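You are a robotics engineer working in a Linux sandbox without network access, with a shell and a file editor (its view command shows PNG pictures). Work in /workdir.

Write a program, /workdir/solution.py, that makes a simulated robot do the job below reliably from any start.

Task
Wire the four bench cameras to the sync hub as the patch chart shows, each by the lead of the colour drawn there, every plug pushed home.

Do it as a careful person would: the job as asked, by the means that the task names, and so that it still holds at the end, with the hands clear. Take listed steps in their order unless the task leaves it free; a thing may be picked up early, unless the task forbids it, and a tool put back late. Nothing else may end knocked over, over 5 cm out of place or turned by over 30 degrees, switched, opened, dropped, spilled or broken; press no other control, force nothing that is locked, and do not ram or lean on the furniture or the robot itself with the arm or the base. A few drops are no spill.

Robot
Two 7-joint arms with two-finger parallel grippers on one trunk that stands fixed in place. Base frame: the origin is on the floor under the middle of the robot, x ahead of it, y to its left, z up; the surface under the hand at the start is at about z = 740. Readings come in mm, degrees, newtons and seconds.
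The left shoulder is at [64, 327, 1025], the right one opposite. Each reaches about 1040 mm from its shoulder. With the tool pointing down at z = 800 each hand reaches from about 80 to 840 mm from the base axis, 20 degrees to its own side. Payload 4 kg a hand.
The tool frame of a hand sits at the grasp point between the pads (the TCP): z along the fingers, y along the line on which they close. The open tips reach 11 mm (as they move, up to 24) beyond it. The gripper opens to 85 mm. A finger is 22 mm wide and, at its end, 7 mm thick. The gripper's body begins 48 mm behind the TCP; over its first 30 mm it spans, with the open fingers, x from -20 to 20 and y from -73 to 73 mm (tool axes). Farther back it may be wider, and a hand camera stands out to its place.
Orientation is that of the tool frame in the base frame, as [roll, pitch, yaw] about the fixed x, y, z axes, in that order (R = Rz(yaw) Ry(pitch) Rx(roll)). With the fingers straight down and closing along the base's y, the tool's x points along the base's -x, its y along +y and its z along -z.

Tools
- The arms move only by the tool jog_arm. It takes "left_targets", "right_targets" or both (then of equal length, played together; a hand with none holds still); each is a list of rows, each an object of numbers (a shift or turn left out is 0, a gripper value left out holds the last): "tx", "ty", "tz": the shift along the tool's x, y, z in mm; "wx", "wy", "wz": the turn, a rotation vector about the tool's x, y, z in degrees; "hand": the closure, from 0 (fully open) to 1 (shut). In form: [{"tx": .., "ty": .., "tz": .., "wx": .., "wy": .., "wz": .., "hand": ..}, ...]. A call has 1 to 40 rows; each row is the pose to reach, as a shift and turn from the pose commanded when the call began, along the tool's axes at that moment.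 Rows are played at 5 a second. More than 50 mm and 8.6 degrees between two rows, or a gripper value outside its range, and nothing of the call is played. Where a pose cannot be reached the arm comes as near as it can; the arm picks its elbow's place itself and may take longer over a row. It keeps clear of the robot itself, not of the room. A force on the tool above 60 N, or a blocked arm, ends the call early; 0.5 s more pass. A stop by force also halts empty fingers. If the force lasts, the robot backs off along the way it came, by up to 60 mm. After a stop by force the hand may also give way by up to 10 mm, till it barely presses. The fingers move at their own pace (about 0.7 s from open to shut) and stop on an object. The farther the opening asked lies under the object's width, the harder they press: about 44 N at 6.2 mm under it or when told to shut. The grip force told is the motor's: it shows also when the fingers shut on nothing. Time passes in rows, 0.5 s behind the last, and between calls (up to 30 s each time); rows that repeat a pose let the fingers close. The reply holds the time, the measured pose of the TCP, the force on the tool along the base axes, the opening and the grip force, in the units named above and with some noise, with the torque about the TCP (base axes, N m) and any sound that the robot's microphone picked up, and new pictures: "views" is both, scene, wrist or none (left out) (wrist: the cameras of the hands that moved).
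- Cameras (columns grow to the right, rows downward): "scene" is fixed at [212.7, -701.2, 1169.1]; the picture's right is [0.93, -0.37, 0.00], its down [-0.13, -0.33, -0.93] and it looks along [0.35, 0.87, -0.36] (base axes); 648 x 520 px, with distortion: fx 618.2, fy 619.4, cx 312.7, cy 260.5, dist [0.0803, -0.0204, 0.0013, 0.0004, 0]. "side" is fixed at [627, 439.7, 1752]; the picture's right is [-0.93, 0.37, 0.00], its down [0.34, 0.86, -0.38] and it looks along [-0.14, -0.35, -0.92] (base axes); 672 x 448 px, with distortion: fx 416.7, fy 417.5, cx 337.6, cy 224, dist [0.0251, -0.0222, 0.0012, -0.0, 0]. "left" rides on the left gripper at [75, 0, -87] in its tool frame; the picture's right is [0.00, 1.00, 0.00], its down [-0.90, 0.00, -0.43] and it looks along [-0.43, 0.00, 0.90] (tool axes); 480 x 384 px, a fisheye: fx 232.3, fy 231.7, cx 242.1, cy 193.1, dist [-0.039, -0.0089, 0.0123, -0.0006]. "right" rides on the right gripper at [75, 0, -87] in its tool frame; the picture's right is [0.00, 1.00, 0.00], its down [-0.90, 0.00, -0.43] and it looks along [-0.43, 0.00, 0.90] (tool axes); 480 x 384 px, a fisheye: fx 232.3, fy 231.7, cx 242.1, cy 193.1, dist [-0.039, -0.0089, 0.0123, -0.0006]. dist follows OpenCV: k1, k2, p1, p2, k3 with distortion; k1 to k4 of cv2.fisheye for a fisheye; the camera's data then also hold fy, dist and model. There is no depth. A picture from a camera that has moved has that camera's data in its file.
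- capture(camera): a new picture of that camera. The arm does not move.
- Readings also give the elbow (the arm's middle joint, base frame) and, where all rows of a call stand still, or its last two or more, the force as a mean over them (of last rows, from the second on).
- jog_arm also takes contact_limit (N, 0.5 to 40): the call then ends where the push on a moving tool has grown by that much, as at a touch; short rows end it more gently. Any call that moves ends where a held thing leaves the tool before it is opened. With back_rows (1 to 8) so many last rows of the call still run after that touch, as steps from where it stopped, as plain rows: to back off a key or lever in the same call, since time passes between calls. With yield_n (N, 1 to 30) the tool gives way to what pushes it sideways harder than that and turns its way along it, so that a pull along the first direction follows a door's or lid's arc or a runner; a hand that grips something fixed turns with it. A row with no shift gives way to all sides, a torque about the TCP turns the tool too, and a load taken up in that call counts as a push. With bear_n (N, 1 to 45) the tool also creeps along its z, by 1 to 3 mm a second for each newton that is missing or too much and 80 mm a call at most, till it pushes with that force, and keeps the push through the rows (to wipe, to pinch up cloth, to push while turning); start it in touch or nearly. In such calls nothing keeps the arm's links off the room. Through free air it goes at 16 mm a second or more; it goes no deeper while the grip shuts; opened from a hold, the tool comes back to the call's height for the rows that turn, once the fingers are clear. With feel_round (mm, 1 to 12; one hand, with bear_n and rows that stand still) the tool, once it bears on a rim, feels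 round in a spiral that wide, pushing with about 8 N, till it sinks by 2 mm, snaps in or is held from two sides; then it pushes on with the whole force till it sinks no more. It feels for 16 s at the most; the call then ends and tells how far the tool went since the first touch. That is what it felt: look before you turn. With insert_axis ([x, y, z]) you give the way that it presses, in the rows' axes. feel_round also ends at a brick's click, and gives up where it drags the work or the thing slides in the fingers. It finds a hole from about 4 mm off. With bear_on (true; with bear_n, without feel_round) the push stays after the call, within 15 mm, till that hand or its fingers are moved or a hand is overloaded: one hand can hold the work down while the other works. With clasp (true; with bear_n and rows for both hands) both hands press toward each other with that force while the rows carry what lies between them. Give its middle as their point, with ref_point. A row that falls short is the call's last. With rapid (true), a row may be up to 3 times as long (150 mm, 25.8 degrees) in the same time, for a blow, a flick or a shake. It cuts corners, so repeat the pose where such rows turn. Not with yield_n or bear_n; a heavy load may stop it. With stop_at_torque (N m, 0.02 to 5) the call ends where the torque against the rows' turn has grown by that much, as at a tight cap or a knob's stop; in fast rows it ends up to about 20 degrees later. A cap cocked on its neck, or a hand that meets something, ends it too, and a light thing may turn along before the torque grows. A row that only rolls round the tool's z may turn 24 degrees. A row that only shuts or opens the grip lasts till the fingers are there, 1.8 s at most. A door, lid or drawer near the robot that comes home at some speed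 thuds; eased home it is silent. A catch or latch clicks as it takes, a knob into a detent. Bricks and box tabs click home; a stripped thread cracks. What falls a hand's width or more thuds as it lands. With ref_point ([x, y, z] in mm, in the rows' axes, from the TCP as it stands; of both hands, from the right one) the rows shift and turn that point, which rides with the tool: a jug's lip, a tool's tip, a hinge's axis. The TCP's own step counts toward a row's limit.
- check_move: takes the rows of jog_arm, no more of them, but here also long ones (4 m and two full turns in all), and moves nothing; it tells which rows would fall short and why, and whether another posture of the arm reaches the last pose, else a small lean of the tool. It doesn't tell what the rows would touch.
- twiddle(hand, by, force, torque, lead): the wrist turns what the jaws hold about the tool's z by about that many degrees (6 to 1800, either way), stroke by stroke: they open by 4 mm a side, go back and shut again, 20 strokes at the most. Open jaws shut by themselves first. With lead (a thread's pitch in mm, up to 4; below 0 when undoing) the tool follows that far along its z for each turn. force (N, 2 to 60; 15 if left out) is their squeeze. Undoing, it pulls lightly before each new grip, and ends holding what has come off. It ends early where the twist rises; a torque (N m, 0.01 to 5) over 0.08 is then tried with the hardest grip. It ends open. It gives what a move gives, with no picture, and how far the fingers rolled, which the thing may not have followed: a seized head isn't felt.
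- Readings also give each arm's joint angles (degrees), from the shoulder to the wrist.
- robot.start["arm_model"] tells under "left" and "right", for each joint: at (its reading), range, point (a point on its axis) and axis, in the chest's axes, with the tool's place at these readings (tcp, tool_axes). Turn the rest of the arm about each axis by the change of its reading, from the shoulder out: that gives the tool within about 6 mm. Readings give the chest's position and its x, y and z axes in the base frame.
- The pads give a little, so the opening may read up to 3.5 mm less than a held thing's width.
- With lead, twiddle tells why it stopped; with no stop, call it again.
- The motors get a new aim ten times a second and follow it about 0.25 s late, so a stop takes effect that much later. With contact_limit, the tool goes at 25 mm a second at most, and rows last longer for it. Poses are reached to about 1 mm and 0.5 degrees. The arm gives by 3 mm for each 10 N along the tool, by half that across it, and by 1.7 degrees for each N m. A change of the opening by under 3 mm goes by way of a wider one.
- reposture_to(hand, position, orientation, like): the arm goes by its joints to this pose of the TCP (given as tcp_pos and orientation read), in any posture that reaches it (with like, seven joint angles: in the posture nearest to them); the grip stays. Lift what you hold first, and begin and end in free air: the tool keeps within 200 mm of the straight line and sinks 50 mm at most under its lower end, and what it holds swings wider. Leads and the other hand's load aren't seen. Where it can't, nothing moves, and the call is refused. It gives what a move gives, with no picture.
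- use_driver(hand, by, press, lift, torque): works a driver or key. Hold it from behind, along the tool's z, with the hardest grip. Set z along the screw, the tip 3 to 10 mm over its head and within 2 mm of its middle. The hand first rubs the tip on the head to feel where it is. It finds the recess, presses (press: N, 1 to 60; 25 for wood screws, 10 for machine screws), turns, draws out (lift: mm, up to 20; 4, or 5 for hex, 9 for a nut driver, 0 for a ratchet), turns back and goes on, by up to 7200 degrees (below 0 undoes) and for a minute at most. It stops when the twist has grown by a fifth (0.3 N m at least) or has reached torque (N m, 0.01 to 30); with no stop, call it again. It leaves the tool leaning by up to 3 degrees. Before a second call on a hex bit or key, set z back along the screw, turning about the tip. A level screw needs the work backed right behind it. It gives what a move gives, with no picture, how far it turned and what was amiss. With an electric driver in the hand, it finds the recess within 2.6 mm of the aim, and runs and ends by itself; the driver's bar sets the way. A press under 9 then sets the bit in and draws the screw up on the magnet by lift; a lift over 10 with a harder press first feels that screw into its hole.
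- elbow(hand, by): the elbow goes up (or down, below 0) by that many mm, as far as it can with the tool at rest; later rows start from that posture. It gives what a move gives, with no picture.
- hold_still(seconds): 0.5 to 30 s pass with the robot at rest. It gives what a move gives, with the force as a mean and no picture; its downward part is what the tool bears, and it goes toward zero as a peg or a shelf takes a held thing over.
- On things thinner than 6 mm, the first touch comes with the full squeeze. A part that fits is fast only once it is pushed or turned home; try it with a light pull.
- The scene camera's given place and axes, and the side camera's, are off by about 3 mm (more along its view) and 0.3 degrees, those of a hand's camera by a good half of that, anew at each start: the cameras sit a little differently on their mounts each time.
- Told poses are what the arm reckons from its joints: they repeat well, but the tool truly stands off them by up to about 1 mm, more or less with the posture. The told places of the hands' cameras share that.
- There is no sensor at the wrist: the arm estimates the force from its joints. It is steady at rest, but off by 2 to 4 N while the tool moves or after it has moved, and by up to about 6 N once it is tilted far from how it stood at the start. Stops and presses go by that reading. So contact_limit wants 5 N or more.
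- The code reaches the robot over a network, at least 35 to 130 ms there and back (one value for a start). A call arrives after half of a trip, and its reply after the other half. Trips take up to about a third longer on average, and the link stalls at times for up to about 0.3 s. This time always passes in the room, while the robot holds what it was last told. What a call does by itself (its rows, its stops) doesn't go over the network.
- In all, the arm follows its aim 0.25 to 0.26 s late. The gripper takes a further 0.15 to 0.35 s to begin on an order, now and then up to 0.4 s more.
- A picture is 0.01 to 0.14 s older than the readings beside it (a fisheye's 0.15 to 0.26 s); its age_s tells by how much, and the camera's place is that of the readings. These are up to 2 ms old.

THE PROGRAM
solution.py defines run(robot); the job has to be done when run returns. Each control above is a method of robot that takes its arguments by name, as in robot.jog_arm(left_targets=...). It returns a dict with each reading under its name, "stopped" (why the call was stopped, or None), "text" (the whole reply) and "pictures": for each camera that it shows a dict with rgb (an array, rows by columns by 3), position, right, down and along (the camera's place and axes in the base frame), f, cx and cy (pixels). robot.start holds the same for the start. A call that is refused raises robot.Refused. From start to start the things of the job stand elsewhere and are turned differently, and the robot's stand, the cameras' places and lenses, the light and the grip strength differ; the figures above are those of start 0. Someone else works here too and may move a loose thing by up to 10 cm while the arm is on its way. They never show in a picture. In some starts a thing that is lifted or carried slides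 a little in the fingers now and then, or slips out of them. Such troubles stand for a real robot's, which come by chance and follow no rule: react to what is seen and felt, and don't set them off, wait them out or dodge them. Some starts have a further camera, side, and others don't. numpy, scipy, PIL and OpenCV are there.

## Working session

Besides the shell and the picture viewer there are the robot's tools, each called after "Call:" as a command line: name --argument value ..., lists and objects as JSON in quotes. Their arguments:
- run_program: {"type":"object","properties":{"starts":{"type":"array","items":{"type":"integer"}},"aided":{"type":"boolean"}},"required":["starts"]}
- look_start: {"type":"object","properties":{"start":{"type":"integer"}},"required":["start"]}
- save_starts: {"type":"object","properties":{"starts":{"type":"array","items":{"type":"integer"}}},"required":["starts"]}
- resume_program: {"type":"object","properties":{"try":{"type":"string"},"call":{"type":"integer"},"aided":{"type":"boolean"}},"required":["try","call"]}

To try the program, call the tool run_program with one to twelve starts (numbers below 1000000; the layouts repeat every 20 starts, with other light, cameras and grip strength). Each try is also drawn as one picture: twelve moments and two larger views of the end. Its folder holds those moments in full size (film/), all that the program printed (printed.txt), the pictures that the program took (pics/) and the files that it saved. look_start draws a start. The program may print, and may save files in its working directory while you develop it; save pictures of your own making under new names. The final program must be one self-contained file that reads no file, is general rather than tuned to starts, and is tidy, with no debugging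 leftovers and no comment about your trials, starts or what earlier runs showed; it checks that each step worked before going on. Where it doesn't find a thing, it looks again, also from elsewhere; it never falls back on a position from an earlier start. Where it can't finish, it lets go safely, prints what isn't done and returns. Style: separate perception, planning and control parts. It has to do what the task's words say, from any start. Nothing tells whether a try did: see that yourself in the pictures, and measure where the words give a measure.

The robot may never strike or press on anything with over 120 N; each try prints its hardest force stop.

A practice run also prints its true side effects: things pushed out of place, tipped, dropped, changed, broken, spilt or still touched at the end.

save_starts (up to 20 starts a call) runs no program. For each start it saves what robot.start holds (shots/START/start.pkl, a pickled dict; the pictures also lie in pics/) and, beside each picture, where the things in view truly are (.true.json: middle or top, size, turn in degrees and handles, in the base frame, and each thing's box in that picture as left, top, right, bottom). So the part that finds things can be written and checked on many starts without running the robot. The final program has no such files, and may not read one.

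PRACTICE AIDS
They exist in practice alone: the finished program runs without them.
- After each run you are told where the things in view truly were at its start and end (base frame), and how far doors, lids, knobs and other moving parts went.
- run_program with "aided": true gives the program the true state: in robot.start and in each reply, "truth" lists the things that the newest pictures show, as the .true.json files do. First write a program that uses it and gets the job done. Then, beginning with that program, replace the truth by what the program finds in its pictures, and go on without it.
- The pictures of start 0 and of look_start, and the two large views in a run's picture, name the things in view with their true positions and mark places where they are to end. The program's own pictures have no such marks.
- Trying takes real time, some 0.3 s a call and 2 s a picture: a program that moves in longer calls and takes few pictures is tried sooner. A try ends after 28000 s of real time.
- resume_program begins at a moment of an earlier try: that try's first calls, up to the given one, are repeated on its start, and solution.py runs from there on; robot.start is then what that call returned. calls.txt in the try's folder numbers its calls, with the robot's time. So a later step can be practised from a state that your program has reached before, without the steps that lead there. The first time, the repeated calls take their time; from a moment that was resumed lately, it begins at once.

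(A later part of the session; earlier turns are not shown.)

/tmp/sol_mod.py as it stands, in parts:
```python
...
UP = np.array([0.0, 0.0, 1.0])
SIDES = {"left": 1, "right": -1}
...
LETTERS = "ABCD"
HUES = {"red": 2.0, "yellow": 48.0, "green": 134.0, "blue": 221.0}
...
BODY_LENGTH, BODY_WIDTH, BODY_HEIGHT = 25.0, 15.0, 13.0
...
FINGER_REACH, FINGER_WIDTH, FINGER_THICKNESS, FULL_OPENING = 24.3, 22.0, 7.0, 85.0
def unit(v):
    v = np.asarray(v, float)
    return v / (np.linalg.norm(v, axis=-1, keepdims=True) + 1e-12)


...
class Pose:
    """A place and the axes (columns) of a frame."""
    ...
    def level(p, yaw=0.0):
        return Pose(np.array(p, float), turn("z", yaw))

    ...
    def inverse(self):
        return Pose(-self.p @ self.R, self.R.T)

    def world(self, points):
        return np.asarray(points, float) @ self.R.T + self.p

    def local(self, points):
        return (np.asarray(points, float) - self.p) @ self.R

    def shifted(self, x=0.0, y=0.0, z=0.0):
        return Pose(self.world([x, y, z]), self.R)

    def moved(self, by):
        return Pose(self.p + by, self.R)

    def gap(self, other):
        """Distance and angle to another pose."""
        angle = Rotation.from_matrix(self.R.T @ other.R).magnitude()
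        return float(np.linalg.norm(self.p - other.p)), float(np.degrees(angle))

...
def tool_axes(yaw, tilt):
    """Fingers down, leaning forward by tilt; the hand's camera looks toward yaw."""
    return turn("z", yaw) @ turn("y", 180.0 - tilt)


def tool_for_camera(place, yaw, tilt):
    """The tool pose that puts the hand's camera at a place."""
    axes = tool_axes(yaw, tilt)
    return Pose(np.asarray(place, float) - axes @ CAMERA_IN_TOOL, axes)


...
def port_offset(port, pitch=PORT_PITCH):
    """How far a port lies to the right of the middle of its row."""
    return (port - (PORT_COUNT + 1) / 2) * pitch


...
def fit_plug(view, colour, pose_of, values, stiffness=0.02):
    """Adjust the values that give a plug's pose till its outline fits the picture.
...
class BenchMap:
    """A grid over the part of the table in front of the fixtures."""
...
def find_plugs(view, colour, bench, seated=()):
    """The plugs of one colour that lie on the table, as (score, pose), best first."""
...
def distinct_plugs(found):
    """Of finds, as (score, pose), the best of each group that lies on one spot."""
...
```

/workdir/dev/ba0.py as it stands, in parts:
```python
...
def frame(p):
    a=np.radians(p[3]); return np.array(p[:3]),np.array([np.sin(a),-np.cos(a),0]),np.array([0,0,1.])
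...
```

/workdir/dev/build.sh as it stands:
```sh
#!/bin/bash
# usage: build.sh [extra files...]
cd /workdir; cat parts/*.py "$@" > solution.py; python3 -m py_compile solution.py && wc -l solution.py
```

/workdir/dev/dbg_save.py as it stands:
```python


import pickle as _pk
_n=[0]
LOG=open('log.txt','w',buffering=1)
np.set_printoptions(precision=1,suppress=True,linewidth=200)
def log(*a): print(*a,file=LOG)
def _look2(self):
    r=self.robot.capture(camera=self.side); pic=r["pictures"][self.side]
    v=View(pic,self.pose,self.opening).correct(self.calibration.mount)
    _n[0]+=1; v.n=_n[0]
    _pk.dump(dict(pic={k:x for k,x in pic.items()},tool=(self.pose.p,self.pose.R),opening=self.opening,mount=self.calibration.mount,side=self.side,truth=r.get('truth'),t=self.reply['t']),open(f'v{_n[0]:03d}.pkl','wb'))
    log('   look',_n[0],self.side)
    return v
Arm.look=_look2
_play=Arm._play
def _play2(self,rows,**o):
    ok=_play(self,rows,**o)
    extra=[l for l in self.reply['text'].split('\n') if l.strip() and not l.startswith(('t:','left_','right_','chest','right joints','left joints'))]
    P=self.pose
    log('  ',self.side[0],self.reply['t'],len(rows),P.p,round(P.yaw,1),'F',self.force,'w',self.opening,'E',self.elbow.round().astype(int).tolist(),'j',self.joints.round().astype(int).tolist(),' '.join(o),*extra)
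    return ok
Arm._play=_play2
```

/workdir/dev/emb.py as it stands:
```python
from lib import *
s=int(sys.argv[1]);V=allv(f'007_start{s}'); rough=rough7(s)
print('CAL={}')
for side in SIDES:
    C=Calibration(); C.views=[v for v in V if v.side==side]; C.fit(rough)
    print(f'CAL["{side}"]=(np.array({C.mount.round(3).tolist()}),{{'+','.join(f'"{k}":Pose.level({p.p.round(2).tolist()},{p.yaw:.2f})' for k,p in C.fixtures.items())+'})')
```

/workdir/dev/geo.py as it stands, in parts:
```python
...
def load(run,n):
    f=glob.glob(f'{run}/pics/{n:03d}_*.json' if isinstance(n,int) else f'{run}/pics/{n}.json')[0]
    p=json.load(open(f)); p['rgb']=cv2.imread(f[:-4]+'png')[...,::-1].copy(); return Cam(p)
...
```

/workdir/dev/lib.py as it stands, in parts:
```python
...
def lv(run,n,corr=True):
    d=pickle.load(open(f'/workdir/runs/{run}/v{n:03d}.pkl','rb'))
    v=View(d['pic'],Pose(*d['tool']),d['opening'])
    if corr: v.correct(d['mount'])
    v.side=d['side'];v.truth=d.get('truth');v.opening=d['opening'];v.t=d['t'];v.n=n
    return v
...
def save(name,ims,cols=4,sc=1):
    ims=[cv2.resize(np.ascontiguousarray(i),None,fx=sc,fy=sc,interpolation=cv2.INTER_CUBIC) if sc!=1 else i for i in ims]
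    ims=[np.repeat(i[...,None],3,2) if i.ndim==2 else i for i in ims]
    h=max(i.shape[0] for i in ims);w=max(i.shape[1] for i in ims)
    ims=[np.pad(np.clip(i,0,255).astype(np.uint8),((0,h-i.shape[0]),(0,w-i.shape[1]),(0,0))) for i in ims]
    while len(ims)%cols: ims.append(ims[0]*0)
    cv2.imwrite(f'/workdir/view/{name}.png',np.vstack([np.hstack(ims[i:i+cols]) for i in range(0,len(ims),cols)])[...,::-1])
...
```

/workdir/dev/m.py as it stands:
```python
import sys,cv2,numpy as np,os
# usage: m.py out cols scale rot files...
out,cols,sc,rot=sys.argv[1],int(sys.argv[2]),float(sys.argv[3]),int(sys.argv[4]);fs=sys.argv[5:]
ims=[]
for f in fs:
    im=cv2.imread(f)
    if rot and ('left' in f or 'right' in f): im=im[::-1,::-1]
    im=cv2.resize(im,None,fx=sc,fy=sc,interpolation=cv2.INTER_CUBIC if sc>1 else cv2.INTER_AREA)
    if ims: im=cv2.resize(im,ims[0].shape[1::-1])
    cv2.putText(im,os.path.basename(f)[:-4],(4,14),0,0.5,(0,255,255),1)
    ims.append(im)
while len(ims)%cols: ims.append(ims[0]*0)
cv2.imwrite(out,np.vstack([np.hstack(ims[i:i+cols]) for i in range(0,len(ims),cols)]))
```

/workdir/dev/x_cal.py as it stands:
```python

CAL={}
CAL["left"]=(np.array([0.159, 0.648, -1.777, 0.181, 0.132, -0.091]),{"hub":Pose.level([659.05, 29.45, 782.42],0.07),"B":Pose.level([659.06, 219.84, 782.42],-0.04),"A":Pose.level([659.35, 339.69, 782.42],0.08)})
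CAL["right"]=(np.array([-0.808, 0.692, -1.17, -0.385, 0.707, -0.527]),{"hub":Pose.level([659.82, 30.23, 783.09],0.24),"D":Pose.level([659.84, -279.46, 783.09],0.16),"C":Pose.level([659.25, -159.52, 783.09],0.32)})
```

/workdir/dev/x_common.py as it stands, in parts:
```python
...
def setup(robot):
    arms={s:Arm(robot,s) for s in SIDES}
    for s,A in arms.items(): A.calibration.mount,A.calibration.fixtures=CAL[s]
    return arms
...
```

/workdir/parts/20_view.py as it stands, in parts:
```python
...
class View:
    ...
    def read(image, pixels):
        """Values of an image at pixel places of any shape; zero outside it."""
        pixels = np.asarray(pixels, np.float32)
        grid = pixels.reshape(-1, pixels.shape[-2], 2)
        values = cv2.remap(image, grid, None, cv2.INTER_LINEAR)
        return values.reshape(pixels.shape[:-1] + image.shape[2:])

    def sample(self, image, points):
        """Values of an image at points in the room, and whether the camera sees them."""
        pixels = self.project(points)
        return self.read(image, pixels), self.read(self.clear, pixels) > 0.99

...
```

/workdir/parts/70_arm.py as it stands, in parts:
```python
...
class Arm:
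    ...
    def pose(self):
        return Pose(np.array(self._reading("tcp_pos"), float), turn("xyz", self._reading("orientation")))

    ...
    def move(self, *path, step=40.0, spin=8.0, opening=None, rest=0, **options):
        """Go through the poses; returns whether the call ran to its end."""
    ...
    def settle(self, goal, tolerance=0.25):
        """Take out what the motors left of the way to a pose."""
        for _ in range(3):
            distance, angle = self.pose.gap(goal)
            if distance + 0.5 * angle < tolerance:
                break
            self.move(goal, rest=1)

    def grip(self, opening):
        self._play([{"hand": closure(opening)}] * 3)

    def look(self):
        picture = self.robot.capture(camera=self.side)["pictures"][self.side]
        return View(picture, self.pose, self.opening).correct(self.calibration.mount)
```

```bash
cd /workdir; sed -E 's/E \[[^]]*\] j \[[^]]*\]//' runs/008_start10/log.txt | cut -c1-330
```

```text
   r 37.8 1 [ 529.8 -270.9 1025. ] -0.6 F [0.6 1.2 1.4] w 25.2  
   r 40.8 12 [520.   21.2 829.1] -30.6 F [1.2 1.6 0.7] w 25.2  
   look 1 right
plug [538.6  10.7 747.9] -29.379166268711785 [0.9136145814351935, 0.8965300940954759]
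   r 41.9 1 [522.4  21.2 789.2] -29.7 F [1.5 1.7 0. ] w 25.2  
   r 43.3 3 [520.9  19.9 768.1] -29.6 F [0.3 2.2 0.5] w 25.2  contact_limit
   r 44.2 2 [520.8  20.7 770.2] -29.2 F [2.  2.3 1.6] w 25.2  
   r 45.2 2 [520.7  20.7 768.8] -29.1 F [3.1 1.9 0.5] w 25.2  
   r 46.2 2 [521.7  19.8 769.2] -29.6 F [ 0.7 -0.1 -1. ] w 25.2  
   r 47.8 3 [521.7  19.8 769.3] -29.6 F [ 1.1  0.  -0.2] w 15.1  
   look 2 right
inhand [18.3 -0.2] 0.9027662951936307 19.914486885171005
   r 49.1 3 [521.9  19.9 814.8] -29.6 F [1.1 2.4 0.4] w 15.1  
   r 50.9 6 [616.5  12.8 804. ] 0.1 F [0.4 1.3 1.2] w 14.9  
   r 51.6 1 [623.2  13.2 804.4] 0.0 F [-1.3  1.9  1.3] w 14.9  
   r 52.6 2 [624.1  12.8 805.2] 0.6 F [ 0.8 -0.3 -0.2] w 14.9  
   r 53.6 2 [623.3  12.9 804. ] 0.0 F [2.1 1.2 1. ] w 14.9  
   r 54.6 2 [623.2  13.  804.1] 0.0 F [2.6 1.3 0.7] w 14.9  
TRY 0 0 [-18.4  -0.2  -0.4]
   r 56.0 7 [629.4  13.2 804.9] 0.3 F [1.9 2.3 0.5] w 14.9  contact_limit stopped in row 4 (right hand): the force on the tool changed by as much as was asked; the commanded pose now lies on the row's line, as far along as the tool got
  first [-12.2   0.1   0.4]
   r 59.3 3 [641.7  13.3 806.1] 0.2 F [0.6 1.6 0.8] w 14.9  bear_n feel_round insert_axis the right tool went since the first touch: [10.2, 0.2, 1.0] heard: snap stopped in row 3 (right hand): it sank and bears again, or is held from two sides; the commanded pose is now the measured one
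  felt [-1.4 -0.2  0.4]
   r 60.5 3 [641.7  13.3 806.1] 0.1 F [0.2 2.1 1.5] w 14.9  
  rest [-1.4 -0.2  0.4]
   r 62.9 8 [607.1  13.5 805.3] 0.1 F [0.8 1.6 2.5] w 14.9   heard: pop
   look 3 right
   r 63.7 1 [623.2  13.8 805.2] 0.6 F [-0.7  0.8  0.7] w 14.9  
   r 64.7 2 [624.1  13.6 804.2] 0.1 F [0.5 1.3 2.3] w 14.9  
   r 65.7 2 [623.6  14.1 804.6] 0.1 F [ 2.2  2.7 -1. ] w 14.9  
   r 66.6 2 [623.6  14.  804.7] 0.0 F [1.  3.  0.7] w 14.9  
TRY 0.8 0 [-18.    1.    0.1]
   r 68.6 7 [634.3  12.9 804.4] 0.4 F [-4.4  0.2  3.8] w 14.9  contact_limit
  first [-7.3 -0.2 -0.1]
   r 78.1 3 [641.3  11.5 805.1] 1.4 F [0.3 1.2 0.4] w 15.1  bear_n feel_round insert_axis the right tool went since the first touch: [7.1, -1.4, 0.9] heard: snap stopped in row 3 (right hand): it sank and bears again, or is held from two sides; the commanded pose is now the measured one
  felt [-1.  -0.5  0. ]
   r 79.2 3 [641.3  11.5 805.1] 1.4 F [0.5 1.1 0.7] w 15.1  
  rest [-1.  -0.5  0. ]
   r 81.4 8 [606.5  11.1 804.8] 1.5 F [-0.8  0.8  0.3] w 14.9   heard: pop
   look 4 right
   r 82.3 1 [623.8  11.9 804.6] 0.2 F [ 1.6  2.5 -0.8] w 14.9  
   r 83.3 2 [623.5  12.  805. ] 0.2 F [-0.1  1.9  0.3] w 14.9  
   r 84.3 2 [623.9  12.8 803.9] 0.2 F [ 0.7 -0.6  0.4] w 14.9  
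   r 85.3 2 [623.6  12.4 804.4] 0.2 F [1.4 1.3 0.1] w 14.9  
TRY -0.8 0 [-18.1  -0.7  -0.2]
   r 87.3 7 [634.   12.9 804.2] 0.3 F [-3.5  0.6  2.2] w 14.9  contact_limit
  first [-7.6 -0.2 -0.3]
   r 90.7 3 [641.7  13.3 805.3] 0.3 F [-1.   1.2 -0.1] w 14.9  bear_n feel_round insert_axis the right tool went since the first touch: [7.2, 0.2, 1.0] heard: snap stopped in row 3 (right hand): it sank and bears again, or is held from two sides; the commanded pose is now the measured one
  felt [-0.9 -0.1 -0.1]
   r 91.9 3 [641.8  13.3 805.3] 0.3 F [-0.3  1.4  0.3] w 14.9  
  rest [-0.8 -0.1 -0.1]
   r 94.0 8 [607.3  13.2 805.5] 0.3 F [0.8 2.1 1.2] w 14.9   heard: pop
   look 5 right
   r 94.9 1 [622.8  13.3 804.9] 0.2 F [ 0.9  1.6 -0.6] w 14.9  
   r 95.9 2 [624.1  12.5 805.4] 0.3 F [ 0.4  0.4 -1.4] w 14.9  
   r 96.9 2 [623.7  13.8 805.7] 0.1 F [ 1.3  1.3 -0.2] w 14.9  
   r 98.0 2 [623.5  12.3 804.7] 0.1 F [ 0.4  2.3 -0.3] w 14.9  
TRY 0 0.8 [-18.   -0.8   0.3]
   r 99.9 7 [634.3  13.2 804.7] 0.1 F [-3.5 -0.9  1.1] w 14.9  contact_limit
  first [-7.5 -0.  -0. ]
   r 110.8 3 [641.6  11.7 805.6] 0.8 F [-2.2  0.8  1.9] w 15.1  bear_n feel_round insert_axis the right tool went since the first touch: [6.7, -1.4, 0.7] heard: snap stopped in row 3 (right hand): it sank and bears again, or is held from two sides; the commanded pose is now the measured one
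  felt [-0.9 -0.4  0.4]
   r 112.0 3 [641.6  11.7 805.6] 0.8 F [-2.1  0.9  1.9] w 15.1  
  rest [-0.9 -0.4  0.3]
   r 114.1 8 [606.8  11.9 805.7] 0.9 F [2.  2.8 0.1] w 14.9   heard: pop
   look 6 right
   r 115.0 1 [623.4  12.8 803.3] 0.4 F [-0.6  0.4  1.2] w 14.9  
   r 116.0 2 [624.   13.4 803.9] 0.0 F [0.8 0.8 1. ] w 14.9  
   r 117.0 2 [624.   12.4 803.8] 0.4 F [0.  1.  0.9] w 14.9  
   r 118.1 2 [622.9  13.1 803.3] 0.4 F [1.3 0.9 0.9] w 14.9  
TRY 0 -0.8 [-18.7   0.2  -1.2]
   r 120.0 7 [634.8  13.3 804.1] -0.1 F [-5.   2.1  2. ] w 14.9  contact_limit
  first [-6.9 -0.  -0.5]
   r 128.7 3 [641.6  13.3 805.1] 0.4 F [0.7 2.9 0.4] w 15.1  bear_n feel_round insert_axis the right tool went since the first touch: [7.2, 0.1, 1.0] heard: snap stopped in row 3 (right hand): it sank and bears again, or is held from two sides; the commanded pose is now the measured one
  felt [-0.9 -0.2 -0.2]
   r 129.8 3 [641.6  13.3 805.1] 0.4 F [0.9 2.7 0.6] w 15.1  
  rest [-0.9 -0.2 -0.2]
   r 132.0 8 [607.7  13.1 805. ] 0.5 F [0.3 2.7 1.6] w 14.9   heard: pop
   look 7 right
   r 133.0 1 [623.4  14.9 804. ] -0.1 F [ 1.6  2.  -0.5] w 14.9  
   r 134.0 2 [623.4  14.6 804.1] 0.4 F [0.3 1.4 0.7] w 14.9  
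   r 134.9 2 [623.5  14.4 805.1] 0.4 F [ 1.6  2.5 -0.2] w 14.9  
   r 135.9 2 [623.5  14.3 804. ] -0.1 F [ 1.5  2.7 -0.5] w 14.9  
TRY 1.6 0 [-18.2   1.2  -0.6]
   r 137.6 7 [628.1  15.7 803.3] 0.2 F [-0.8  2.3  0.8] w 14.9  contact_limit stopped in row 5 (right hand): the force on the tool changed by as much as was asked; the commanded pose now lies on the row's line, as far along as the tool got
  first [-13.5   2.6  -1.3]
   r 144.2 3 [628.   23.6 813.1] 0.6 F [-4.9  3.5 -1. ] w 15.1  bear_n feel_round insert_axis the right tool went since the first touch: [-0.2, 7.8, 9.0]
  felt [-13.7  10.8   8.4]
   r 145.4 3 [628.   23.5 813.1] 0.5 F [-5.   3.3 -1. ] w 15.1  
  rest [-13.7  10.6   8.5]
   r 147.5 8 [597.5  20.6 814.5] 0.2 F [ 1.7 -0.7 -0.4] w 14.9  
   look 8 right
   r 148.6 1 [623.7  11.1 804. ] 0.3 F [ 2.1  1.5 -0.3] w 14.9  
   r 149.6 2 [623.4  11.9 804.4] 0.3 F [ 0.   0.7 -0.4] w 14.9  
   r 150.6 2 [623.4  11.9 804.5] 0.3 F [-0.3  0.  -0.6] w 14.9  
   r 151.5 2 [623.8  11.  805.5] 0.3 F [ 1.8  1.7 -0.1] w 14.9  
TRY -1.6 0 [-17.6  -2.    1.2]
   r 153.6 7 [634.2  13.  803.9] -0.0 F [-3.   1.7  2.4] w 14.9  contact_limit
  first [-7.4 -0.2 -0.7]
   r 157.0 3 [642.4  13.3 805. ] -0.1 F [-1.6  1.7 -1.2] w 14.9  bear_n feel_round insert_axis the right tool went since the first touch: [7.3, 0.6, 1.0] heard: snap stopped in row 3 (right hand): it sank and bears again, or is held from two sides; the commanded pose is now the measured one
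  felt [-0.3 -0.4 -0.4]
   r 158.2 3 [642.4  13.3 805. ] -0.1 F [-1.7  1.4 -1. ] w 14.9  
  rest [-0.3 -0.4 -0.4]
   r 160.4 8 [607.8  13.3 804.4] -0.1 F [-0.3  1.2  0.4] w 14.9   heard: pop
   look 9 right
   r 161.2 1 [623.4  13.1 806.7] 0.2 F [-0.2  1.2 -0.1] w 14.9  
   r 162.2 2 [623.6  13.2 805.9] 0.3 F [ 0.3  2.4 -0.9] w 14.9  
   r 163.2 2 [623.5  13.2 806. ] 0.3 F [-0.2  2.6 -0.6] w 14.9  
TRY 0 1.6 [-18.    0.1   1.5]
   r 164.8 7 [630.   13.1 804.6] 0.3 F [ 1.1  1.3 -0.4] w 14.9  contact_limit stopped in row 5 (right hand): the force on the tool changed by as much as was asked; the commanded pose now lies on the row's line, as far along as the tool got
  first [-11.7   0.1  -0. ]
   r 168.1 3 [642.7  13.7 805.6] 0.1 F [-0.3  0.9 -2.5] w 14.9  bear_n feel_round insert_axis the right tool went since the first touch: [8.6, 0.6, 0.8] heard: snap stopped in row 3 (right hand): it sank and bears again, or is held from two sides; the commanded pose is now the measured one
  felt [-0.2  0.   0.1]
   r 169.2 3 [642.8  13.7 805.7] 0.0 F [ 0.5  1.2 -2.3] w 14.9  
  rest [-0.1 -0.   0.2]
   r 171.4 8 [607.8  13.4 805.4] 0.0 F [0.6 1.4 0. ] w 14.9   heard: pop
   look 10 right
   r 172.4 1 [623.9  14.2 803.3] 0.5 F [ 1.5  1.4 -0.4] w 14.9  
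   r 173.3 2 [623.6  12.4 802.5] -0.0 F [ 2.1  1.3 -0.3] w 14.9  
   r 174.3 2 [623.6  12.4 802.4] -0.0 F [1.4 2.  0.2] w 14.9  
   r 175.3 2 [623.7  13.4 803.3] 0.4 F [1.2 0.4 0.8] w 14.9  
TRY 0 -1.6 [-18.    0.5  -1.3]
   r 177.3 7 [634.7  13.2 804. ] 0.3 F [-5.4  1.   3.2] w 14.9  contact_limit
  first [-6.9  0.1 -0.5]
   r 180.5 3 [642.6  12.9 805.5] 0.9 F [-1.2  0.5 -2.3] w 15.1  bear_n feel_round insert_axis the right tool went since the first touch: [7.8, 0.0, 1.4] heard: snap stopped in row 3 (right hand): it sank and bears again, or is held from two sides; the commanded pose is now the measured one
  felt [-0.3 -0.3 -0.1]
   r 181.7 3 [642.6  12.9 805.5] 0.9 F [-0.9  1.  -2.2] w 15.1  
  rest [-0.3 -0.3 -0.1]
   r 183.9 8 [608.1  12.6 804.9] 1.0 F [2.  0.1 1.5] w 14.9   heard: pop
   look 11 right
   r 184.8 1 [623.5  16.  807. ] -0.0 F [1.7 2.  0.4] w 14.9  
   r 185.8 2 [623.4  15.5 807. ] 0.5 F [ 1.6  1.3 -0.5] w 14.9  
   r 186.8 2 [623.9  15.2 807.3] 0.5 F [-0.4  1.9 -1.1] w 14.9  
   r 187.7 2 [623.9  15.3 807.3] 0.0 F [ 0.8  0.5 -1.2] w 14.9  
TRY 2.5 2.5 [-17.6   2.2   2.8]
   r 189.3 7 [628.4  15.8 806.2] 0.1 F [0.5 0.6 0.8] w 14.9  contact_limit stopped in row 5 (right hand): the force on the tool changed by as much as was asked; the commanded pose now lies on the row's line, as far along as the tool got
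  first [-13.2   2.7   1.7]
   r 195.7 3 [628.8  24.  814.4] 0.4 F [-4.6  5.1 -0.7] w 14.9  bear_n feel_round insert_axis the right tool went since the first touch: [0.0, 8.2, 8.0]
  felt [-12.9  11.    9.7]
   r 196.9 3 [628.8  23.8 814.5] 0.3 F [-3.9  3.6 -0.2] w 14.9  
  rest [-12.9  10.8   9.8]
   r 199.1 8 [598.7  20.9 816. ] 0.0 F [ 0.7  2.9 -0.2] w 14.9  
   look 12 right
   r 200.1 1 [624.3  10.  802.4] 0.4 F [0.4 1.4 0. ] w 14.9  
   r 201.1 2 [622.8  10.  802.4] 0.4 F [1.3 3.2 1.5] w 14.9  
   r 202.0 2 [623.4   9.9 802.8] -0.1 F [ 0.9  0.3 -0.2] w 14.9  
   r 203.0 2 [623.4  10.2 802.6] 0.4 F [0.8 2.6 0.8] w 14.9  
TRY -3 -2 [-18.3  -2.9  -2. ]
   r 204.7 7 [628.4  10.1 801.1] 0.4 F [-1.6  2.  -0.3] w 14.9  contact_limit stopped in row 5 (right hand): the force on the tool changed by as much as was asked; the commanded pose now lies on the row's line, as far along as the tool got
  first [-13.3  -3.1  -3.5]
   r 209.5 3 [642.6  12.7 805.2] 0.8 F [-1.4  2.1 -1. ] w 14.9  bear_n feel_round insert_axis the right tool went since the first touch: [13.8, 2.4, 3.9] heard: snap stopped in row 3 (right hand): it sank and bears again, or is held from two sides; the commanded pose is now the measured one
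  felt [ 0.  -0.4 -0.1]
   r 210.7 3 [642.6  12.7 805.3] 0.8 F [-0.8  2.  -0.1] w 14.9  
  rest [ 0.  -0.4 -0. ]
   r 212.9 8 [608.4  12.5 805. ] 0.8 F [0.3 1.  1.3] w 14.9   heard: pop
   look 13 right
```

```bash
cd /workdir; sed -n '22,50p' runs/004_start0/printed.txt | cut -c1-190; python3 dev/m.py view/a.png 2 1 0 $(ls runs/008_start10/film/* | tail -4)
```

```text
right t 32.5 want [640.   62.1 802.5] err [-3.69  0.6   0.68] [-0.1   0.5   0.17] F [-8.2, -2.2, 2.5] w 14.9 44.1 M [0.11, 0.18, 0.03]
right t 33.7 want [641.   62.1 802.5] err [-4.09  1.    0.28] [-0.1   0.3  -0.03] F [-10.4, -3.8, 4.6] w 14.9 43.8 M [0.03, 0.24, -0.01]
right t 35.0 want [642.   62.1 802.5] err [-5.09  1.    0.28] [-0.1   0.3  -0.03] F [-10.3, -3.7, 4.5] w 14.9 44.1 M [0.03, 0.23, -0.01]
right t 36.2 want [643.   62.1 802.5] err [-5.69  1.    0.28] [-0.1   0.4   0.07] F [-11.3, -3.7, 5.1] w 14.9 44.1 M [0.03, 0.28, -0.01]
right t 37.4 want [644.   62.1 802.5] err [-3.49  0.6   0.28] [-0.   0.3  0.1] F [-8.9, -1.7, 3.5] w 14.9 44.1 M [-0.07, 0.18, 0.06]
    ['heard: snap']
right t 38.6 want [645.   62.1 802.5] err [-3.49  0.7   0.18] [-0.1   0.3   0.07] F [-9.9, -2.3, 3.6] w 14.9 43.8 M [-0.08, 0.18, 0.02]
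right t 39.9 want [643.   62.1 802.5] err [-1.49  0.7   0.08] [-0.   0.1 -0. ] F [-6.8, -1.4, 2.5] w 14.9 44.0 M [-0.05, 0.06, 0.03]
right t 41.1 want [641.   62.1 802.5] err [0.41 0.6  0.08] [ 0.1  -0.1   0.13] F [-1.5, 0.9, -0.5] w 14.9 43.7 M [-0.04, 0.0, 0.07]
right t 42.3 want [640.   62.1 802.5] err [1.41 0.6  0.08] [ 0.1  -0.1   0.13] F [-0.8, 0.7, -0.5] w 14.9 43.6 M [-0.05, 0.0, 0.06]
right t 43.5 want [639.   62.1 802.5] err [ 2.41  0.5  -0.02] [ 0.1  -0.2   0.13] F [2.3, 2.1, -1.6] w 14.9 44.0 M [-0.03, -0.05, 0.09]
right t 44.6 want [638.   62.1 802.5] err [ 3.31  0.5  -0.02] [ 0.1  -0.3   0.13] F [3.9, 2.2, -2.0] w 14.9 43.3 M [-0.04, -0.02, 0.09]
right t 45.8 want [637.   62.1 802.5] err [ 4.31  0.5  -0.12] [ 0.19 -0.4   0.15] F [5.3, 2.1, -2.5] w 14.9 44.0 M [-0.02, -0.03, 0.1]
right t 47.0 want [636.   62.1 802.5] err [ 5.21  0.4  -0.12] [ 0.19 -0.5   0.15] F [7.5, 3.2, -3.7] w 14.9 43.2 M [0.01, -0.07, 0.14]
right t 48.2 want [635.   62.1 802.5] err [5.41 0.6  0.08] [ 0.19 -0.6   0.15] F [8.6, 3.0, -3.7] w 14.9 43.8 M [0.0, -0.03, 0.12]
right t 49.4 want [633.   62.1 802.5] err [ 6.11  0.2  -0.12] [ 0.19 -0.7   0.15] F [9.0, 2.7, -4.0] w 14.9 43.6 M [0.03, -0.11, 0.14]
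right t 50.5 want [641.   62.1 802.5] err [-1.69  0.4   0.18] [-0.1   0.1   0.07] F [-3.9, -2.0, 0.4] w 14.9 43.6 M [0.1, -0.05, 0.02]
right t 51.7 want [643.   62.1 802.5] err [-3.49  0.4   0.28] [-0.19  0.3   0.05] F [-7.3, -3.7, 1.8] w 14.9 43.4 M [0.11, 0.03, 0.02]
right t 52.9 want [644.   62.1 802.5] err [-4.39  0.5   0.38] [-0.19  0.4   0.05] F [-8.6, -3.6, 2.2] w 14.9 43.6 M [0.15, 0.04, -0.01]
right t 54.1 want [641.   62.1 802.5] err [-1.39  0.5   0.18] [-0.1   0.1   0.07] F [-4.1, -2.5, 0.5] w 14.9 43.4 M [0.19, -0.04, 0.04]
right t 56.7 want [641.   62.1 802.5] err [-1.39  0.5   0.18] [-0.1   0.1   0.07] F [-0.4, -0.8, -0.7] w 21.7 0.1 M [0.19, -0.09, 0.05]
right t 58.4 want [636.   62.1 827.5] err [ 0.31  0.8  -0.32] [-0.1   0.1   0.07] F [0.7, -0.5, 0.2] w 21.7 0.1 M [0.15, 0.09, 0.09]
right t 59.9 want [636.   62.1 887.5] err [-0.09  0.2  -0.32] [-0.1   0.1   0.07] F [0.4, -0.1, -0.1] w 21.7 0.0 M [0.0, 0.1, 0.03]
right t 61.7 want [520.   0. 950.] err [0.2 0.5 0.1] [ 0.1  -0.2   0.03] F [0.3, 0.1, -0.9] w 85.2 0.0 M [0.03, -0.05, -0.08]
```

View /workdir/view/a.png

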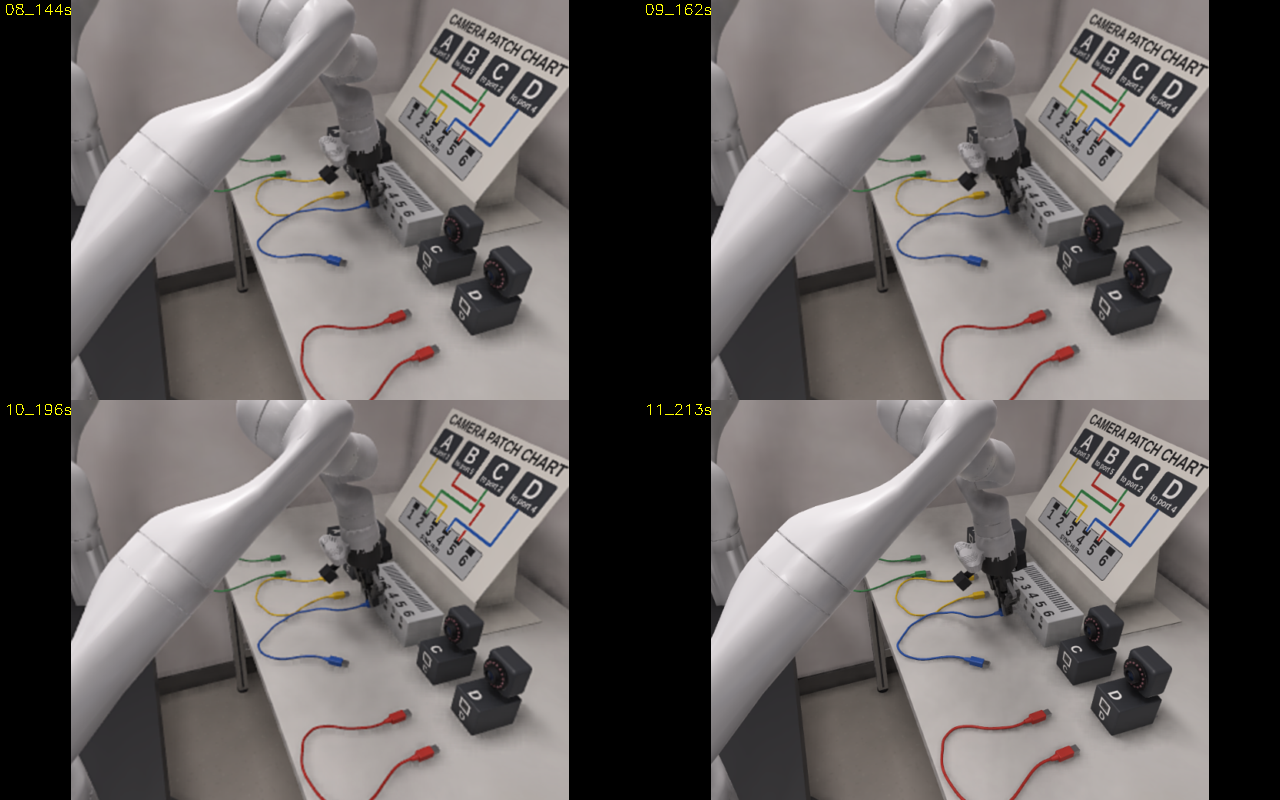

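```bash
cd /workdir; cat > parts/60_plan.py <<'EOF'


# ======================================================================================
# Planning: reach and grips
# ======================================================================================

ELBOW_ROOM = 530.0  # how far to the side of the hub an elbow may go


class Reach:
    """Which tool poses an arm reaches with its elbow up, and how far out the elbow has to go."""

    def __init__(self, start, side):
        model = start["arm_model"][side]
        chest = Pose(np.array(start["chest position"], float), np.array(start["chest axes"], float).T)
        self.sign = SIDES[side]
        self.shoulder, elbow, wrist = chest.world(model["point"])[1::2]
        self.upper, self.fore = np.linalg.norm(elbow - self.shoulder), np.linalg.norm(wrist - elbow)
        self.hand = np.linalg.norm(chest.world(model["tcp"]) - wrist)

    def elbow_out(self, tool):
        """The least distance of the elbow to the arm's own side; infinite if out of reach."""
        wrist = tool.world([0, 0, -self.hand])
        length = np.linalg.norm(wrist - self.shoulder)
        if not 270 < length < self.upper + self.fore - 22:
            return np.inf
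        axis = (wrist - self.shoulder) / length
        along = (self.upper ** 2 - self.fore ** 2 + length ** 2) / (2 * length)
        up = unit(UP - axis * axis[2])
        swing = np.radians(np.arange(0, 71, 2.5))[:, None]
        elbows = self.shoulder + along * axis + np.sqrt(self.upper ** 2 - along ** 2) * (
            np.cos(swing) * up + np.sin(swing) * self.sign * np.cross(up, axis))
        forearm = unit(wrist - elbows) @ tool.R
        roll = np.degrees(np.arctan2(-self.sign * forearm[:, 1], -forearm[:, 0])) % 360
        within_limits = (roll > 10) & (roll < 220) & (forearm[:, 2] > np.cos(np.radians(110)))
        return (self.sign * elbows[within_limits, 1]).min(initial=np.inf)

    def reaches(self, hub, *tools):
        return all(self.elbow_out(tool) - self.sign * hub.p[1] < ELBOW_ROOM for tool in tools)


@dataclass
class Grip:
    """How the fingers take a plug: leaning by tilt, and askew of it till they have closed."""

    tilt: float = 15.0
    askew: float = 0.0

    @property
    def tool(self):
        """The tool's pose in the frame of the held plug, with the tips just off the table."""
        sin, cos = np.sin(np.radians(self.tilt)), np.cos(np.radians(self.tilt))
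        back = 3.0 + 0.15 * abs(15 - self.tilt) + FINGER_REACH * sin + FINGER_WIDTH / 2 * cos
        up = 1.5 + FINGER_REACH * cos + FINGER_WIDTH / 2 * abs(sin) - BODY_HEIGHT / 2
        return Pose(np.array([-back, 0, up]), tool_axes(0, self.tilt))

    @property
    def opening(self):
        return 26.0 + 0.35 * abs(self.askew)

    def on(self, plug):
        """The tool's pose for taking a plug."""
        middle = plug.shifted(x=-BODY_LENGTH / 2)
        return Pose.level(middle.p, plug.yaw + self.askew).shifted(x=BODY_LENGTH / 2) @ self.tool
EOF
cat > dev/x_job0.py <<'EOF'

def socket_pose(fixtures,name):
    return fixtures[name] if name in LETTERS else fixtures['hub'].shifted(y=-port_offset(int(name)))
class J:
    def __init__(s,robot):
        s.robot=robot;s.arms=setup(robot);s.reach={k:Reach(ST,k) for k in SIDES}
        s.hub=s.arms['left'].calibration.fixtures['hub']; s.seated={c:[] for c in HUES}
        s.fix={**s.arms['left'].calibration.fixtures,**s.arms['right'].calibration.fixtures}
    def park(s,A):
        g=tool_for_camera(s.hub.world([-200,300*A.sign,330]),s.hub.yaw,0)
        if A.pose.gap(g)[0]>5: A.move(g,rest=2)
    def scene(s):
        F={c:[] for c in HUES}
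        for A in s.arms.values(): s.park(A)
        for A in s.arms.values():
            v=A.look();B=BenchMap(A.calibration.fixtures['hub'])
            for c in HUES: F[c]+=find_plugs(v,c,B,s.seated[c])
        s.plugs={c:sorted([p for _,p in distinct_plugs(F[c])[:2-len(s.seated[c])]],key=lambda p:-p.p[1]) for c in HUES}
        log('SCENE',{c[0]:[(*s.hub.local(p.p)[:2].round().astype(int).tolist(),round(p.yaw)) for p in ps] for c,ps in s.plugs.items()})
    def do(s,side,colour,idx,target):
        s.scene();A=s.arms[side];R=s.reach[side]
        log('MOVE',side,colour,idx,target)
        P=s.plugs[colour][idx];B=BenchMap(A.calibration.fixtures['hub'])
        G=next(g for g in [Grip(t,a*A.sign) for a in (0,10,20) for t in (15,5)] if R.reaches(s.hub,g.on(P),g.on(P).moved(75*UP)))
        log(G,R.elbow_out(G.on(P)))
        A.move(G.on(P).moved(75*UP),opening=G.opening,rest=2); v=A.look()
        F=find_plugs(v,colour,B,s.seated[colour]); Q=min((f[1] for f in F),key=lambda q:q.gap(P)[0]); log('plug',Q.p,Q.gap(P),[f[0] for f in F]);P=Q
        T=G.on(P)
        A.move(T.moved(22*UP)); A.move(T,step=8,contact_limit=10); A.settle(T,1.2); A.grip(0); v=A.look()
        def pose_of(q): return Pose.level([*A.pose.p[:2],P.p[2]],A.pose.yaw).shifted(x=q[0],y=q[1])
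        x0=pose_of([0,0]).local(P.p)[0]
        q,o=fit_plug(v,colour,pose_of,[x0,0]); log('inhand',q,round(o,2),round(x0,1))
        held=A.pose.inverse()@pose_of([x0,0])
        A.move(A.pose.moved(52*UP),step=18)
        if isinstance(target,str):
            S=socket_pose(A.calibration.fixtures,target); home=S@held.inverse(); f=S.R[:,0]
            way=home.moved(-80*f+17*UP)
            A.move(way,home.moved(-34*f+6*UP),step=25,rest=2); v=A.look()
            q,o=fit_plug(v,colour,lambda q:(A.pose@held).shifted(x=q[0],y=q[1]),[0,0]); log('inhand2',q,round(o,2))
            pre=home.moved(-18*f); A.move(pre,step=10); A.settle(pre,1.0); p0=A.pose
            A.move(home.moved(-2*f),step=3,contact_limit=14); q=S.local((A.pose@held).p); log('  first',q)
            if q[0]>-10:
                d=A.pose.p-p0.p; d-=f*(d@f)
                A.move(A.pose.moved(d+f*(16-q[0])),step=2.5,contact_limit=20); log('  home',S.local((A.pose@held).p))
                s.seated[colour].append(S)
            A.grip(19.5); A.move(A.pose.moved(25*UP-4*f),A.pose.moved(70*UP-30*f),step=18,rest=2);A.look()
        else:
            D=Pose.level(B.frame.world([*target[:2],6.5]),target[2])@held.inverse()
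            A.move(D.moved(52*UP),D.moved(15*UP),step=25); A.move(D,step=5,contact_limit=8)
            A.grip(26); A.move(A.pose.moved(70*UP),step=25)
def run(robot):
    j=J(robot)
    j.do('right','blue',0,'4')
    j.do('left','yellow',1,'3')
    j.do('left','green',1,(-170,-30,-45))
    j.do('left','green',0,'2')
    j.do('left','yellow',0,'A')
    j.do('right','red',0,(-200,30,45))
    j.do('right','red',1,'5')
    j.do('left','red',0,'B')
    j.do('right','blue',0,'D')
    j.do('right','green',0,'C')
    j.scene()
EOF
cd dev; cat >> emb.py <<'EOF'
st=pickle.load(open(f'../shots/{s%20}/start.pkl','rb'))
print('ST=',{k:st[k] for k in ('arm_model','chest position','chest axes')})
EOF
(echo; python3 emb.py 10) > x_cal.py; ./build.sh dev/dbg_save.py dev/x_cal.py dev/x_common.py dev/x_job0.py
```

```text
944 solution.py
```

Call:
resume_program --try "007_start10" --call 32

```text
start 10: the program ran to its end; ended at 268 s after 179 calls; force stops 0; side effects: none; picture: runs/009_start10/film.png
truly, at the start (base frame, mm): yellow patch lead middle [480.0, 181.0, 743.0]; yellow plug middle [605.0, 213.0, 746.0], turned -93.0 degrees; yellow plug middle [601.0, 133.0, 746.0], turned -94.0 degrees; red patch lead middle [439.0, -289.0, 743.0]; red plug middle [559.0, -240.0, 746.0], turned -86.0 degrees; red plug middle [565.0, -320.0, 746.0], turned -86.0 degrees; green patch lead middle [377.0, 322.0, 741.0]; green plug middle [504.0, 347.0, 746.0], turned -97.0 degrees; green plug middle [495.0, 268.0, 746.0], turned -97.0 degrees; blue patch lead middle [404.0, 45.0, 743.0]; blue plug middle [527.0, 17.0, 746.0], turned -121.0 degrees; blue plug middle [495.0, -51.0, 746.0], turned -120.0 degrees
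truly, at the end (base frame, mm): yellow patch lead middle [539.0, 192.0, 757.0]; yellow plug middle [647.0, 340.0, 782.0], turned -90.0 degrees; yellow plug middle [647.0, 47.0, 782.0], turned -90.0 degrees; red patch lead middle [531.0, 97.0, 758.0]; red plug middle [647.0, 219.0, 782.0], turned -90.0 degrees; red plug middle [646.0, -21.0, 782.0], turned -90.0 degrees; green patch lead middle [531.0, -35.0, 757.0]; green plug middle [647.0, 81.0, 782.0], turned -90.0 degrees; green plug middle [646.0, -160.0, 782.0], turned -90.0 degrees; blue patch lead middle [540.0, -132.0, 757.0]; blue plug middle [646.0, 13.0, 782.0], turned -90.0 degrees; blue plug middle [646.0, -280.0, 782.0], turned -90.0 degrees; patch chart middle [900.0, 111.0, 918.0], turned -92.0 degrees
```

```bash
cd /workdir; grep -v '^   [lr]' runs/009_start10/log.txt; grep -E 'heard|stopped' runs/009_start10/log.txt | sed -E 's/E \[[^]]*\] j \[[^]]*\]//' | cut -c1-170
```

```text
SCENE {'r': [(-87, -266, 6), (-80, -346, 4)], 'y': [(-43, 183, -4), (-47, 104, -6)], 'g': [(-144, 317, -6), (-153, 237, -8)], 'b': [(-122, -14, -29), (-154, -83, -29)]}
MOVE right blue 0 4
Grip(tilt=15, askew=0) 99.41964445907647
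plug [538.5  10.7 747.9] (4.629224246687665, 0.7471063640417712) [0.9209061875771593, 0.8895660595255162]
inhand [17.6 -0.2] 0.92 19.4
inhand2 [-2.7 -0.3] 0.93
  first [-6.  -0.   0.3]
  home [ 2.4 -0.4 -1.1]
SCENE {'r': [(-87, -266, 6), (-81, -346, 4)], 'y': [(-43, 184, -4), (-47, 104, -6)], 'g': [(-144, 317, -6), (-153, 237, -8)], 'b': [(-153, -87, -32)]}
MOVE left yellow 1 3
Grip(tilt=15, askew=0) 217.35911940717062
plug [612.6 132.9 747.2] (0.4211906755829536, 1.735153318087467) [0.9295603266669507, 0.9108257931163647]
inhand [19.9 -0. ] 0.93 20.6
inhand2 [-0.4 -0.2] 0.94
  first [-5.6 -0.3 -0.1]
  home [ 4.8 -0.3 -2.3]
SCENE {'r': [(-87, -266, 6), (-81, -346, 4)], 'y': [(-43, 186, 18)], 'g': [(-144, 317, -6), (-153, 237, -8)], 'b': [(-152, -88, -32)]}
MOVE left green 1 (-170, -30, -45)
Grip(tilt=15, askew=0) 309.55030290403187
plug [506.6 266.5 747.2] (1.2459204693666421, 0.9316178339583349) [0.9217962265008846, 0.9153615913287311]
inhand [19.2  0.1] 0.9 19.3
SCENE {'r': [(-87, -266, 6), (-81, -346, 4)], 'y': [(-43, 186, 18)], 'g': [(-149, 319, 47), (-172, -25, -46)], 'b': [(-152, -88, -32)]}
MOVE left green 0 2
Grip(tilt=15, askew=0) 295.1376506783712
plug [511.  347.1 747.2] (2.0636089321254136, 0.17496223813628714) [0.9259974985437317]
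inhand [19.4 -0.1] 0.94 19.7
inhand2 [ 0.1 -0.4] 0.9
  first [-6.6  0.1  0.2]
  home [ 3.8 -0.1 -1.8]
SCENE {'r': [(-87, -266, 6), (-81, -346, 4)], 'y': [(-43, 186, 19)], 'g': [(-170, -39, -42)], 'b': [(-153, -88, -33)]}
MOVE left yellow 0 A
Grip(tilt=15, askew=0) 241.93161151280734
plug [616.5 215.3 747.2] (0.9055011045058997, 1.6134512390539788) [0.9248939478474504]
inhand [19.2 -0.4] 0.93 19.8
inhand2 [ 0.2 -0.4] 0.93
  first [-5.9 -0.2  0.4]
  home [ 3.7 -0.1 -1.4]
SCENE {'r': [(-87, -266, 6), (-81, -346, 4)], 'y': [], 'g': [(-169, -48, -54)], 'b': [(-149, -101, -44)]}
MOVE right red 0 (-200, 30, 45)
Grip(tilt=15, askew=0) 278.06773638943116
plug [ 570.8 -238.2  747.9] (2.1913613000852847, 0.231934946663051) [0.9154787165260563, 0.8913531272614629]
inhand [19.2 -0.2] 0.92 20.6
SCENE {'r': [(-205, 32, 57), (-110, -308, -42)], 'y': [], 'g': [(-173, -54, -56)], 'b': [(-149, -101, -46)]}
MOVE right red 1 5
Grip(tilt=15, askew=0) 256.21609869803166
plug [ 548.9 -281.4  747.9] (2.4641527666361234, 0.8336339924116696) [0.9187711477326617]
inhand [18.8 -0. ] 0.92 19.9
inhand2 [-2.7  0.1] 0.93
  first [-6.2  0.   0.2]
  home [ 2.3 -0.4 -1. ]
SCENE {'r': [(-205, 32, 58)], 'y': [], 'g': [(-173, -54, -56)], 'b': [(-149, -101, -46)]}
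MOVE left red 0 B
Grip(tilt=15, askew=0) 115.59285287333228
plug [456.4  63.3 747.2] (3.274124572327887, 0.985468042388851) [0.9103599411815361]
inhand [20.1 -0.3] 0.94 19.8
inhand2 [ 1.4 -0.7] 0.92
  first [-5.7 -0.2  0.9]
  home [ 4.2 -0.7 -2.8]
SCENE {'r': [], 'y': [], 'g': [(-143, -30, -47)], 'b': [(-142, -92, -39)]}
MOVE right blue 0 D
Grip(tilt=15, askew=0) 131.2393771046364
plug [517.7 -65.3 747.9] (3.232964557034689, 0.8297466573767726) [0.9132506027030262]
inhand [20.2  0.1] 0.92 20.5
inhand2 [-1.5 -0.4] 0.91
  first [-6.  -0.3  0.3]
  home [ 3.5 -0.5 -1.5]
SCENE {'r': [], 'y': [], 'g': [(-81, -116, -39)], 'b': []}
MOVE right green 0 C
Grip(tilt=15, askew=0) 149.5861001461836
plug [579.7 -91.  747.9] (4.32392151538942, 2.0862259236064036) [0.9314030503437041]
inhand [19.  -0.3] 0.91 20.4
inhand2 [-2.9 -0.5] 0.93
  first [-5.  -0.6  1. ]
  home [ 4.  -0.2 -1.8]
SCENE {'r': [], 'y': [], 'g': [], 'b': []}
   r 54.5 9 [643.6  12.9 803.8] 0.2 F [1.2 1.9 0.3] w 14.9  contact_limit heard: snap stopped in row 9 (right hand): the force on the tool changed by as much as was asked
   l 79.5 9 [644.1  45.9 802.1] 0.1 F [-25.8   2.8   6.7] w 15.1  contact_limit heard: snap
   l 123.5 10 [643.8  80.2 802.5] 0.0 F [-0.8 -1.7  1.2] w 15.1  contact_limit heard: snap stopped in row 10 (left hand): the force on the tool changed by as much as was 
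   l 146.6 9 [644.1 339.6 803.5] -0.0 F [-3.9 -2.1  0.8] w 14.9  contact_limit heard: snap stopped in row 9 (left hand): the force on the tool changed by as much as was a
   r 189.4 9 [642.7 -21.1 804.3] 0.1 F [ 1.9  0.8 -1.7] w 14.9  contact_limit heard: snap stopped in row 8 (right hand): the force on the tool changed by as much as was a
   l 214.2 9 [644.2 219.1 801.5] -0.2 F [-25.1  -1.    6.8] w 14.9  contact_limit heard: snap
   r 238.4 9 [ 643.6 -279.9  803.5] 0.1 F [-26.9  -0.3   8.5] w 14.9  contact_limit heard: snap
   r 261.6 9 [ 643.2 -159.8  802.9] 0.5 F [ 0.5  0.9 -1.6] w 15.1  contact_limit heard: snap stopped in row 9 (right hand): the force on the tool changed by as much as wa
```

```bash
cd /workdir/dev; ls ../runs; cat >> lib.py <<'EOF'
def mosaic(views,hub,res=1.25,z=3):
    xs=np.arange(30,-380,-res);ys=np.arange(500,-500,-res)
    X,Y=np.meshgrid(xs,ys,indexing='ij');P=np.stack([X+hub[0],Y+hub[1],0*X+740+z],-1)
    tot=0;w=1e-9
    for v in views:
        rgb=v.rgb.astype(np.float32);rgb=rgb/np.median(rgb[v.clear>0],0)*170
        im,seen=v.sample(rgb,P);k=seen*(300/np.linalg.norm(P-v.pose.p,axis=-1))**40*1e9
        tot=tot+im*k[...,None];w=w+k
    return np.ascontiguousarray(np.clip(tot/w[...,None],0,255).astype(np.uint8))
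def scenes(run):
    L=open(f'/workdir/runs/{run}/log.txt').read().split('\n');out=[];looks=[]
    for l in L:
        if l.startswith('   look'): looks.append(int(l.split()[1]))
        if l.startswith('SCENE'): out.append(looks[-2:])
    return out
EOF
cat > sc.py <<'EOF'
from lib import *
run=sys.argv[1];hub=list(map(float,sys.argv[2:4]))
ims=[]
for k,ns in enumerate(scenes(run)):
    im=mosaic([lv(run,n) for n in ns],hub,1.6);cv2.putText(im,f'{k} v{ns}',(3,250),0,.5,(0,0,0));ims.append(im)
save('a',ims,3)
EOF
python3 sc.py 009_start10 659.5 30
```

```text
002_start0
003_start0
004_start0
005_start0
005_start19
006_start0
006_start1
006_start2
006_start3
006_start4
006_start5
006_start6
006_start7
006_start8
006_start9
007_start10
007_start11
007_start12
007_start13
007_start14
007_start15
007_start16
007_start17
007_start18
007_start19
007_start4
007_start7
008_start10
009_start10
```

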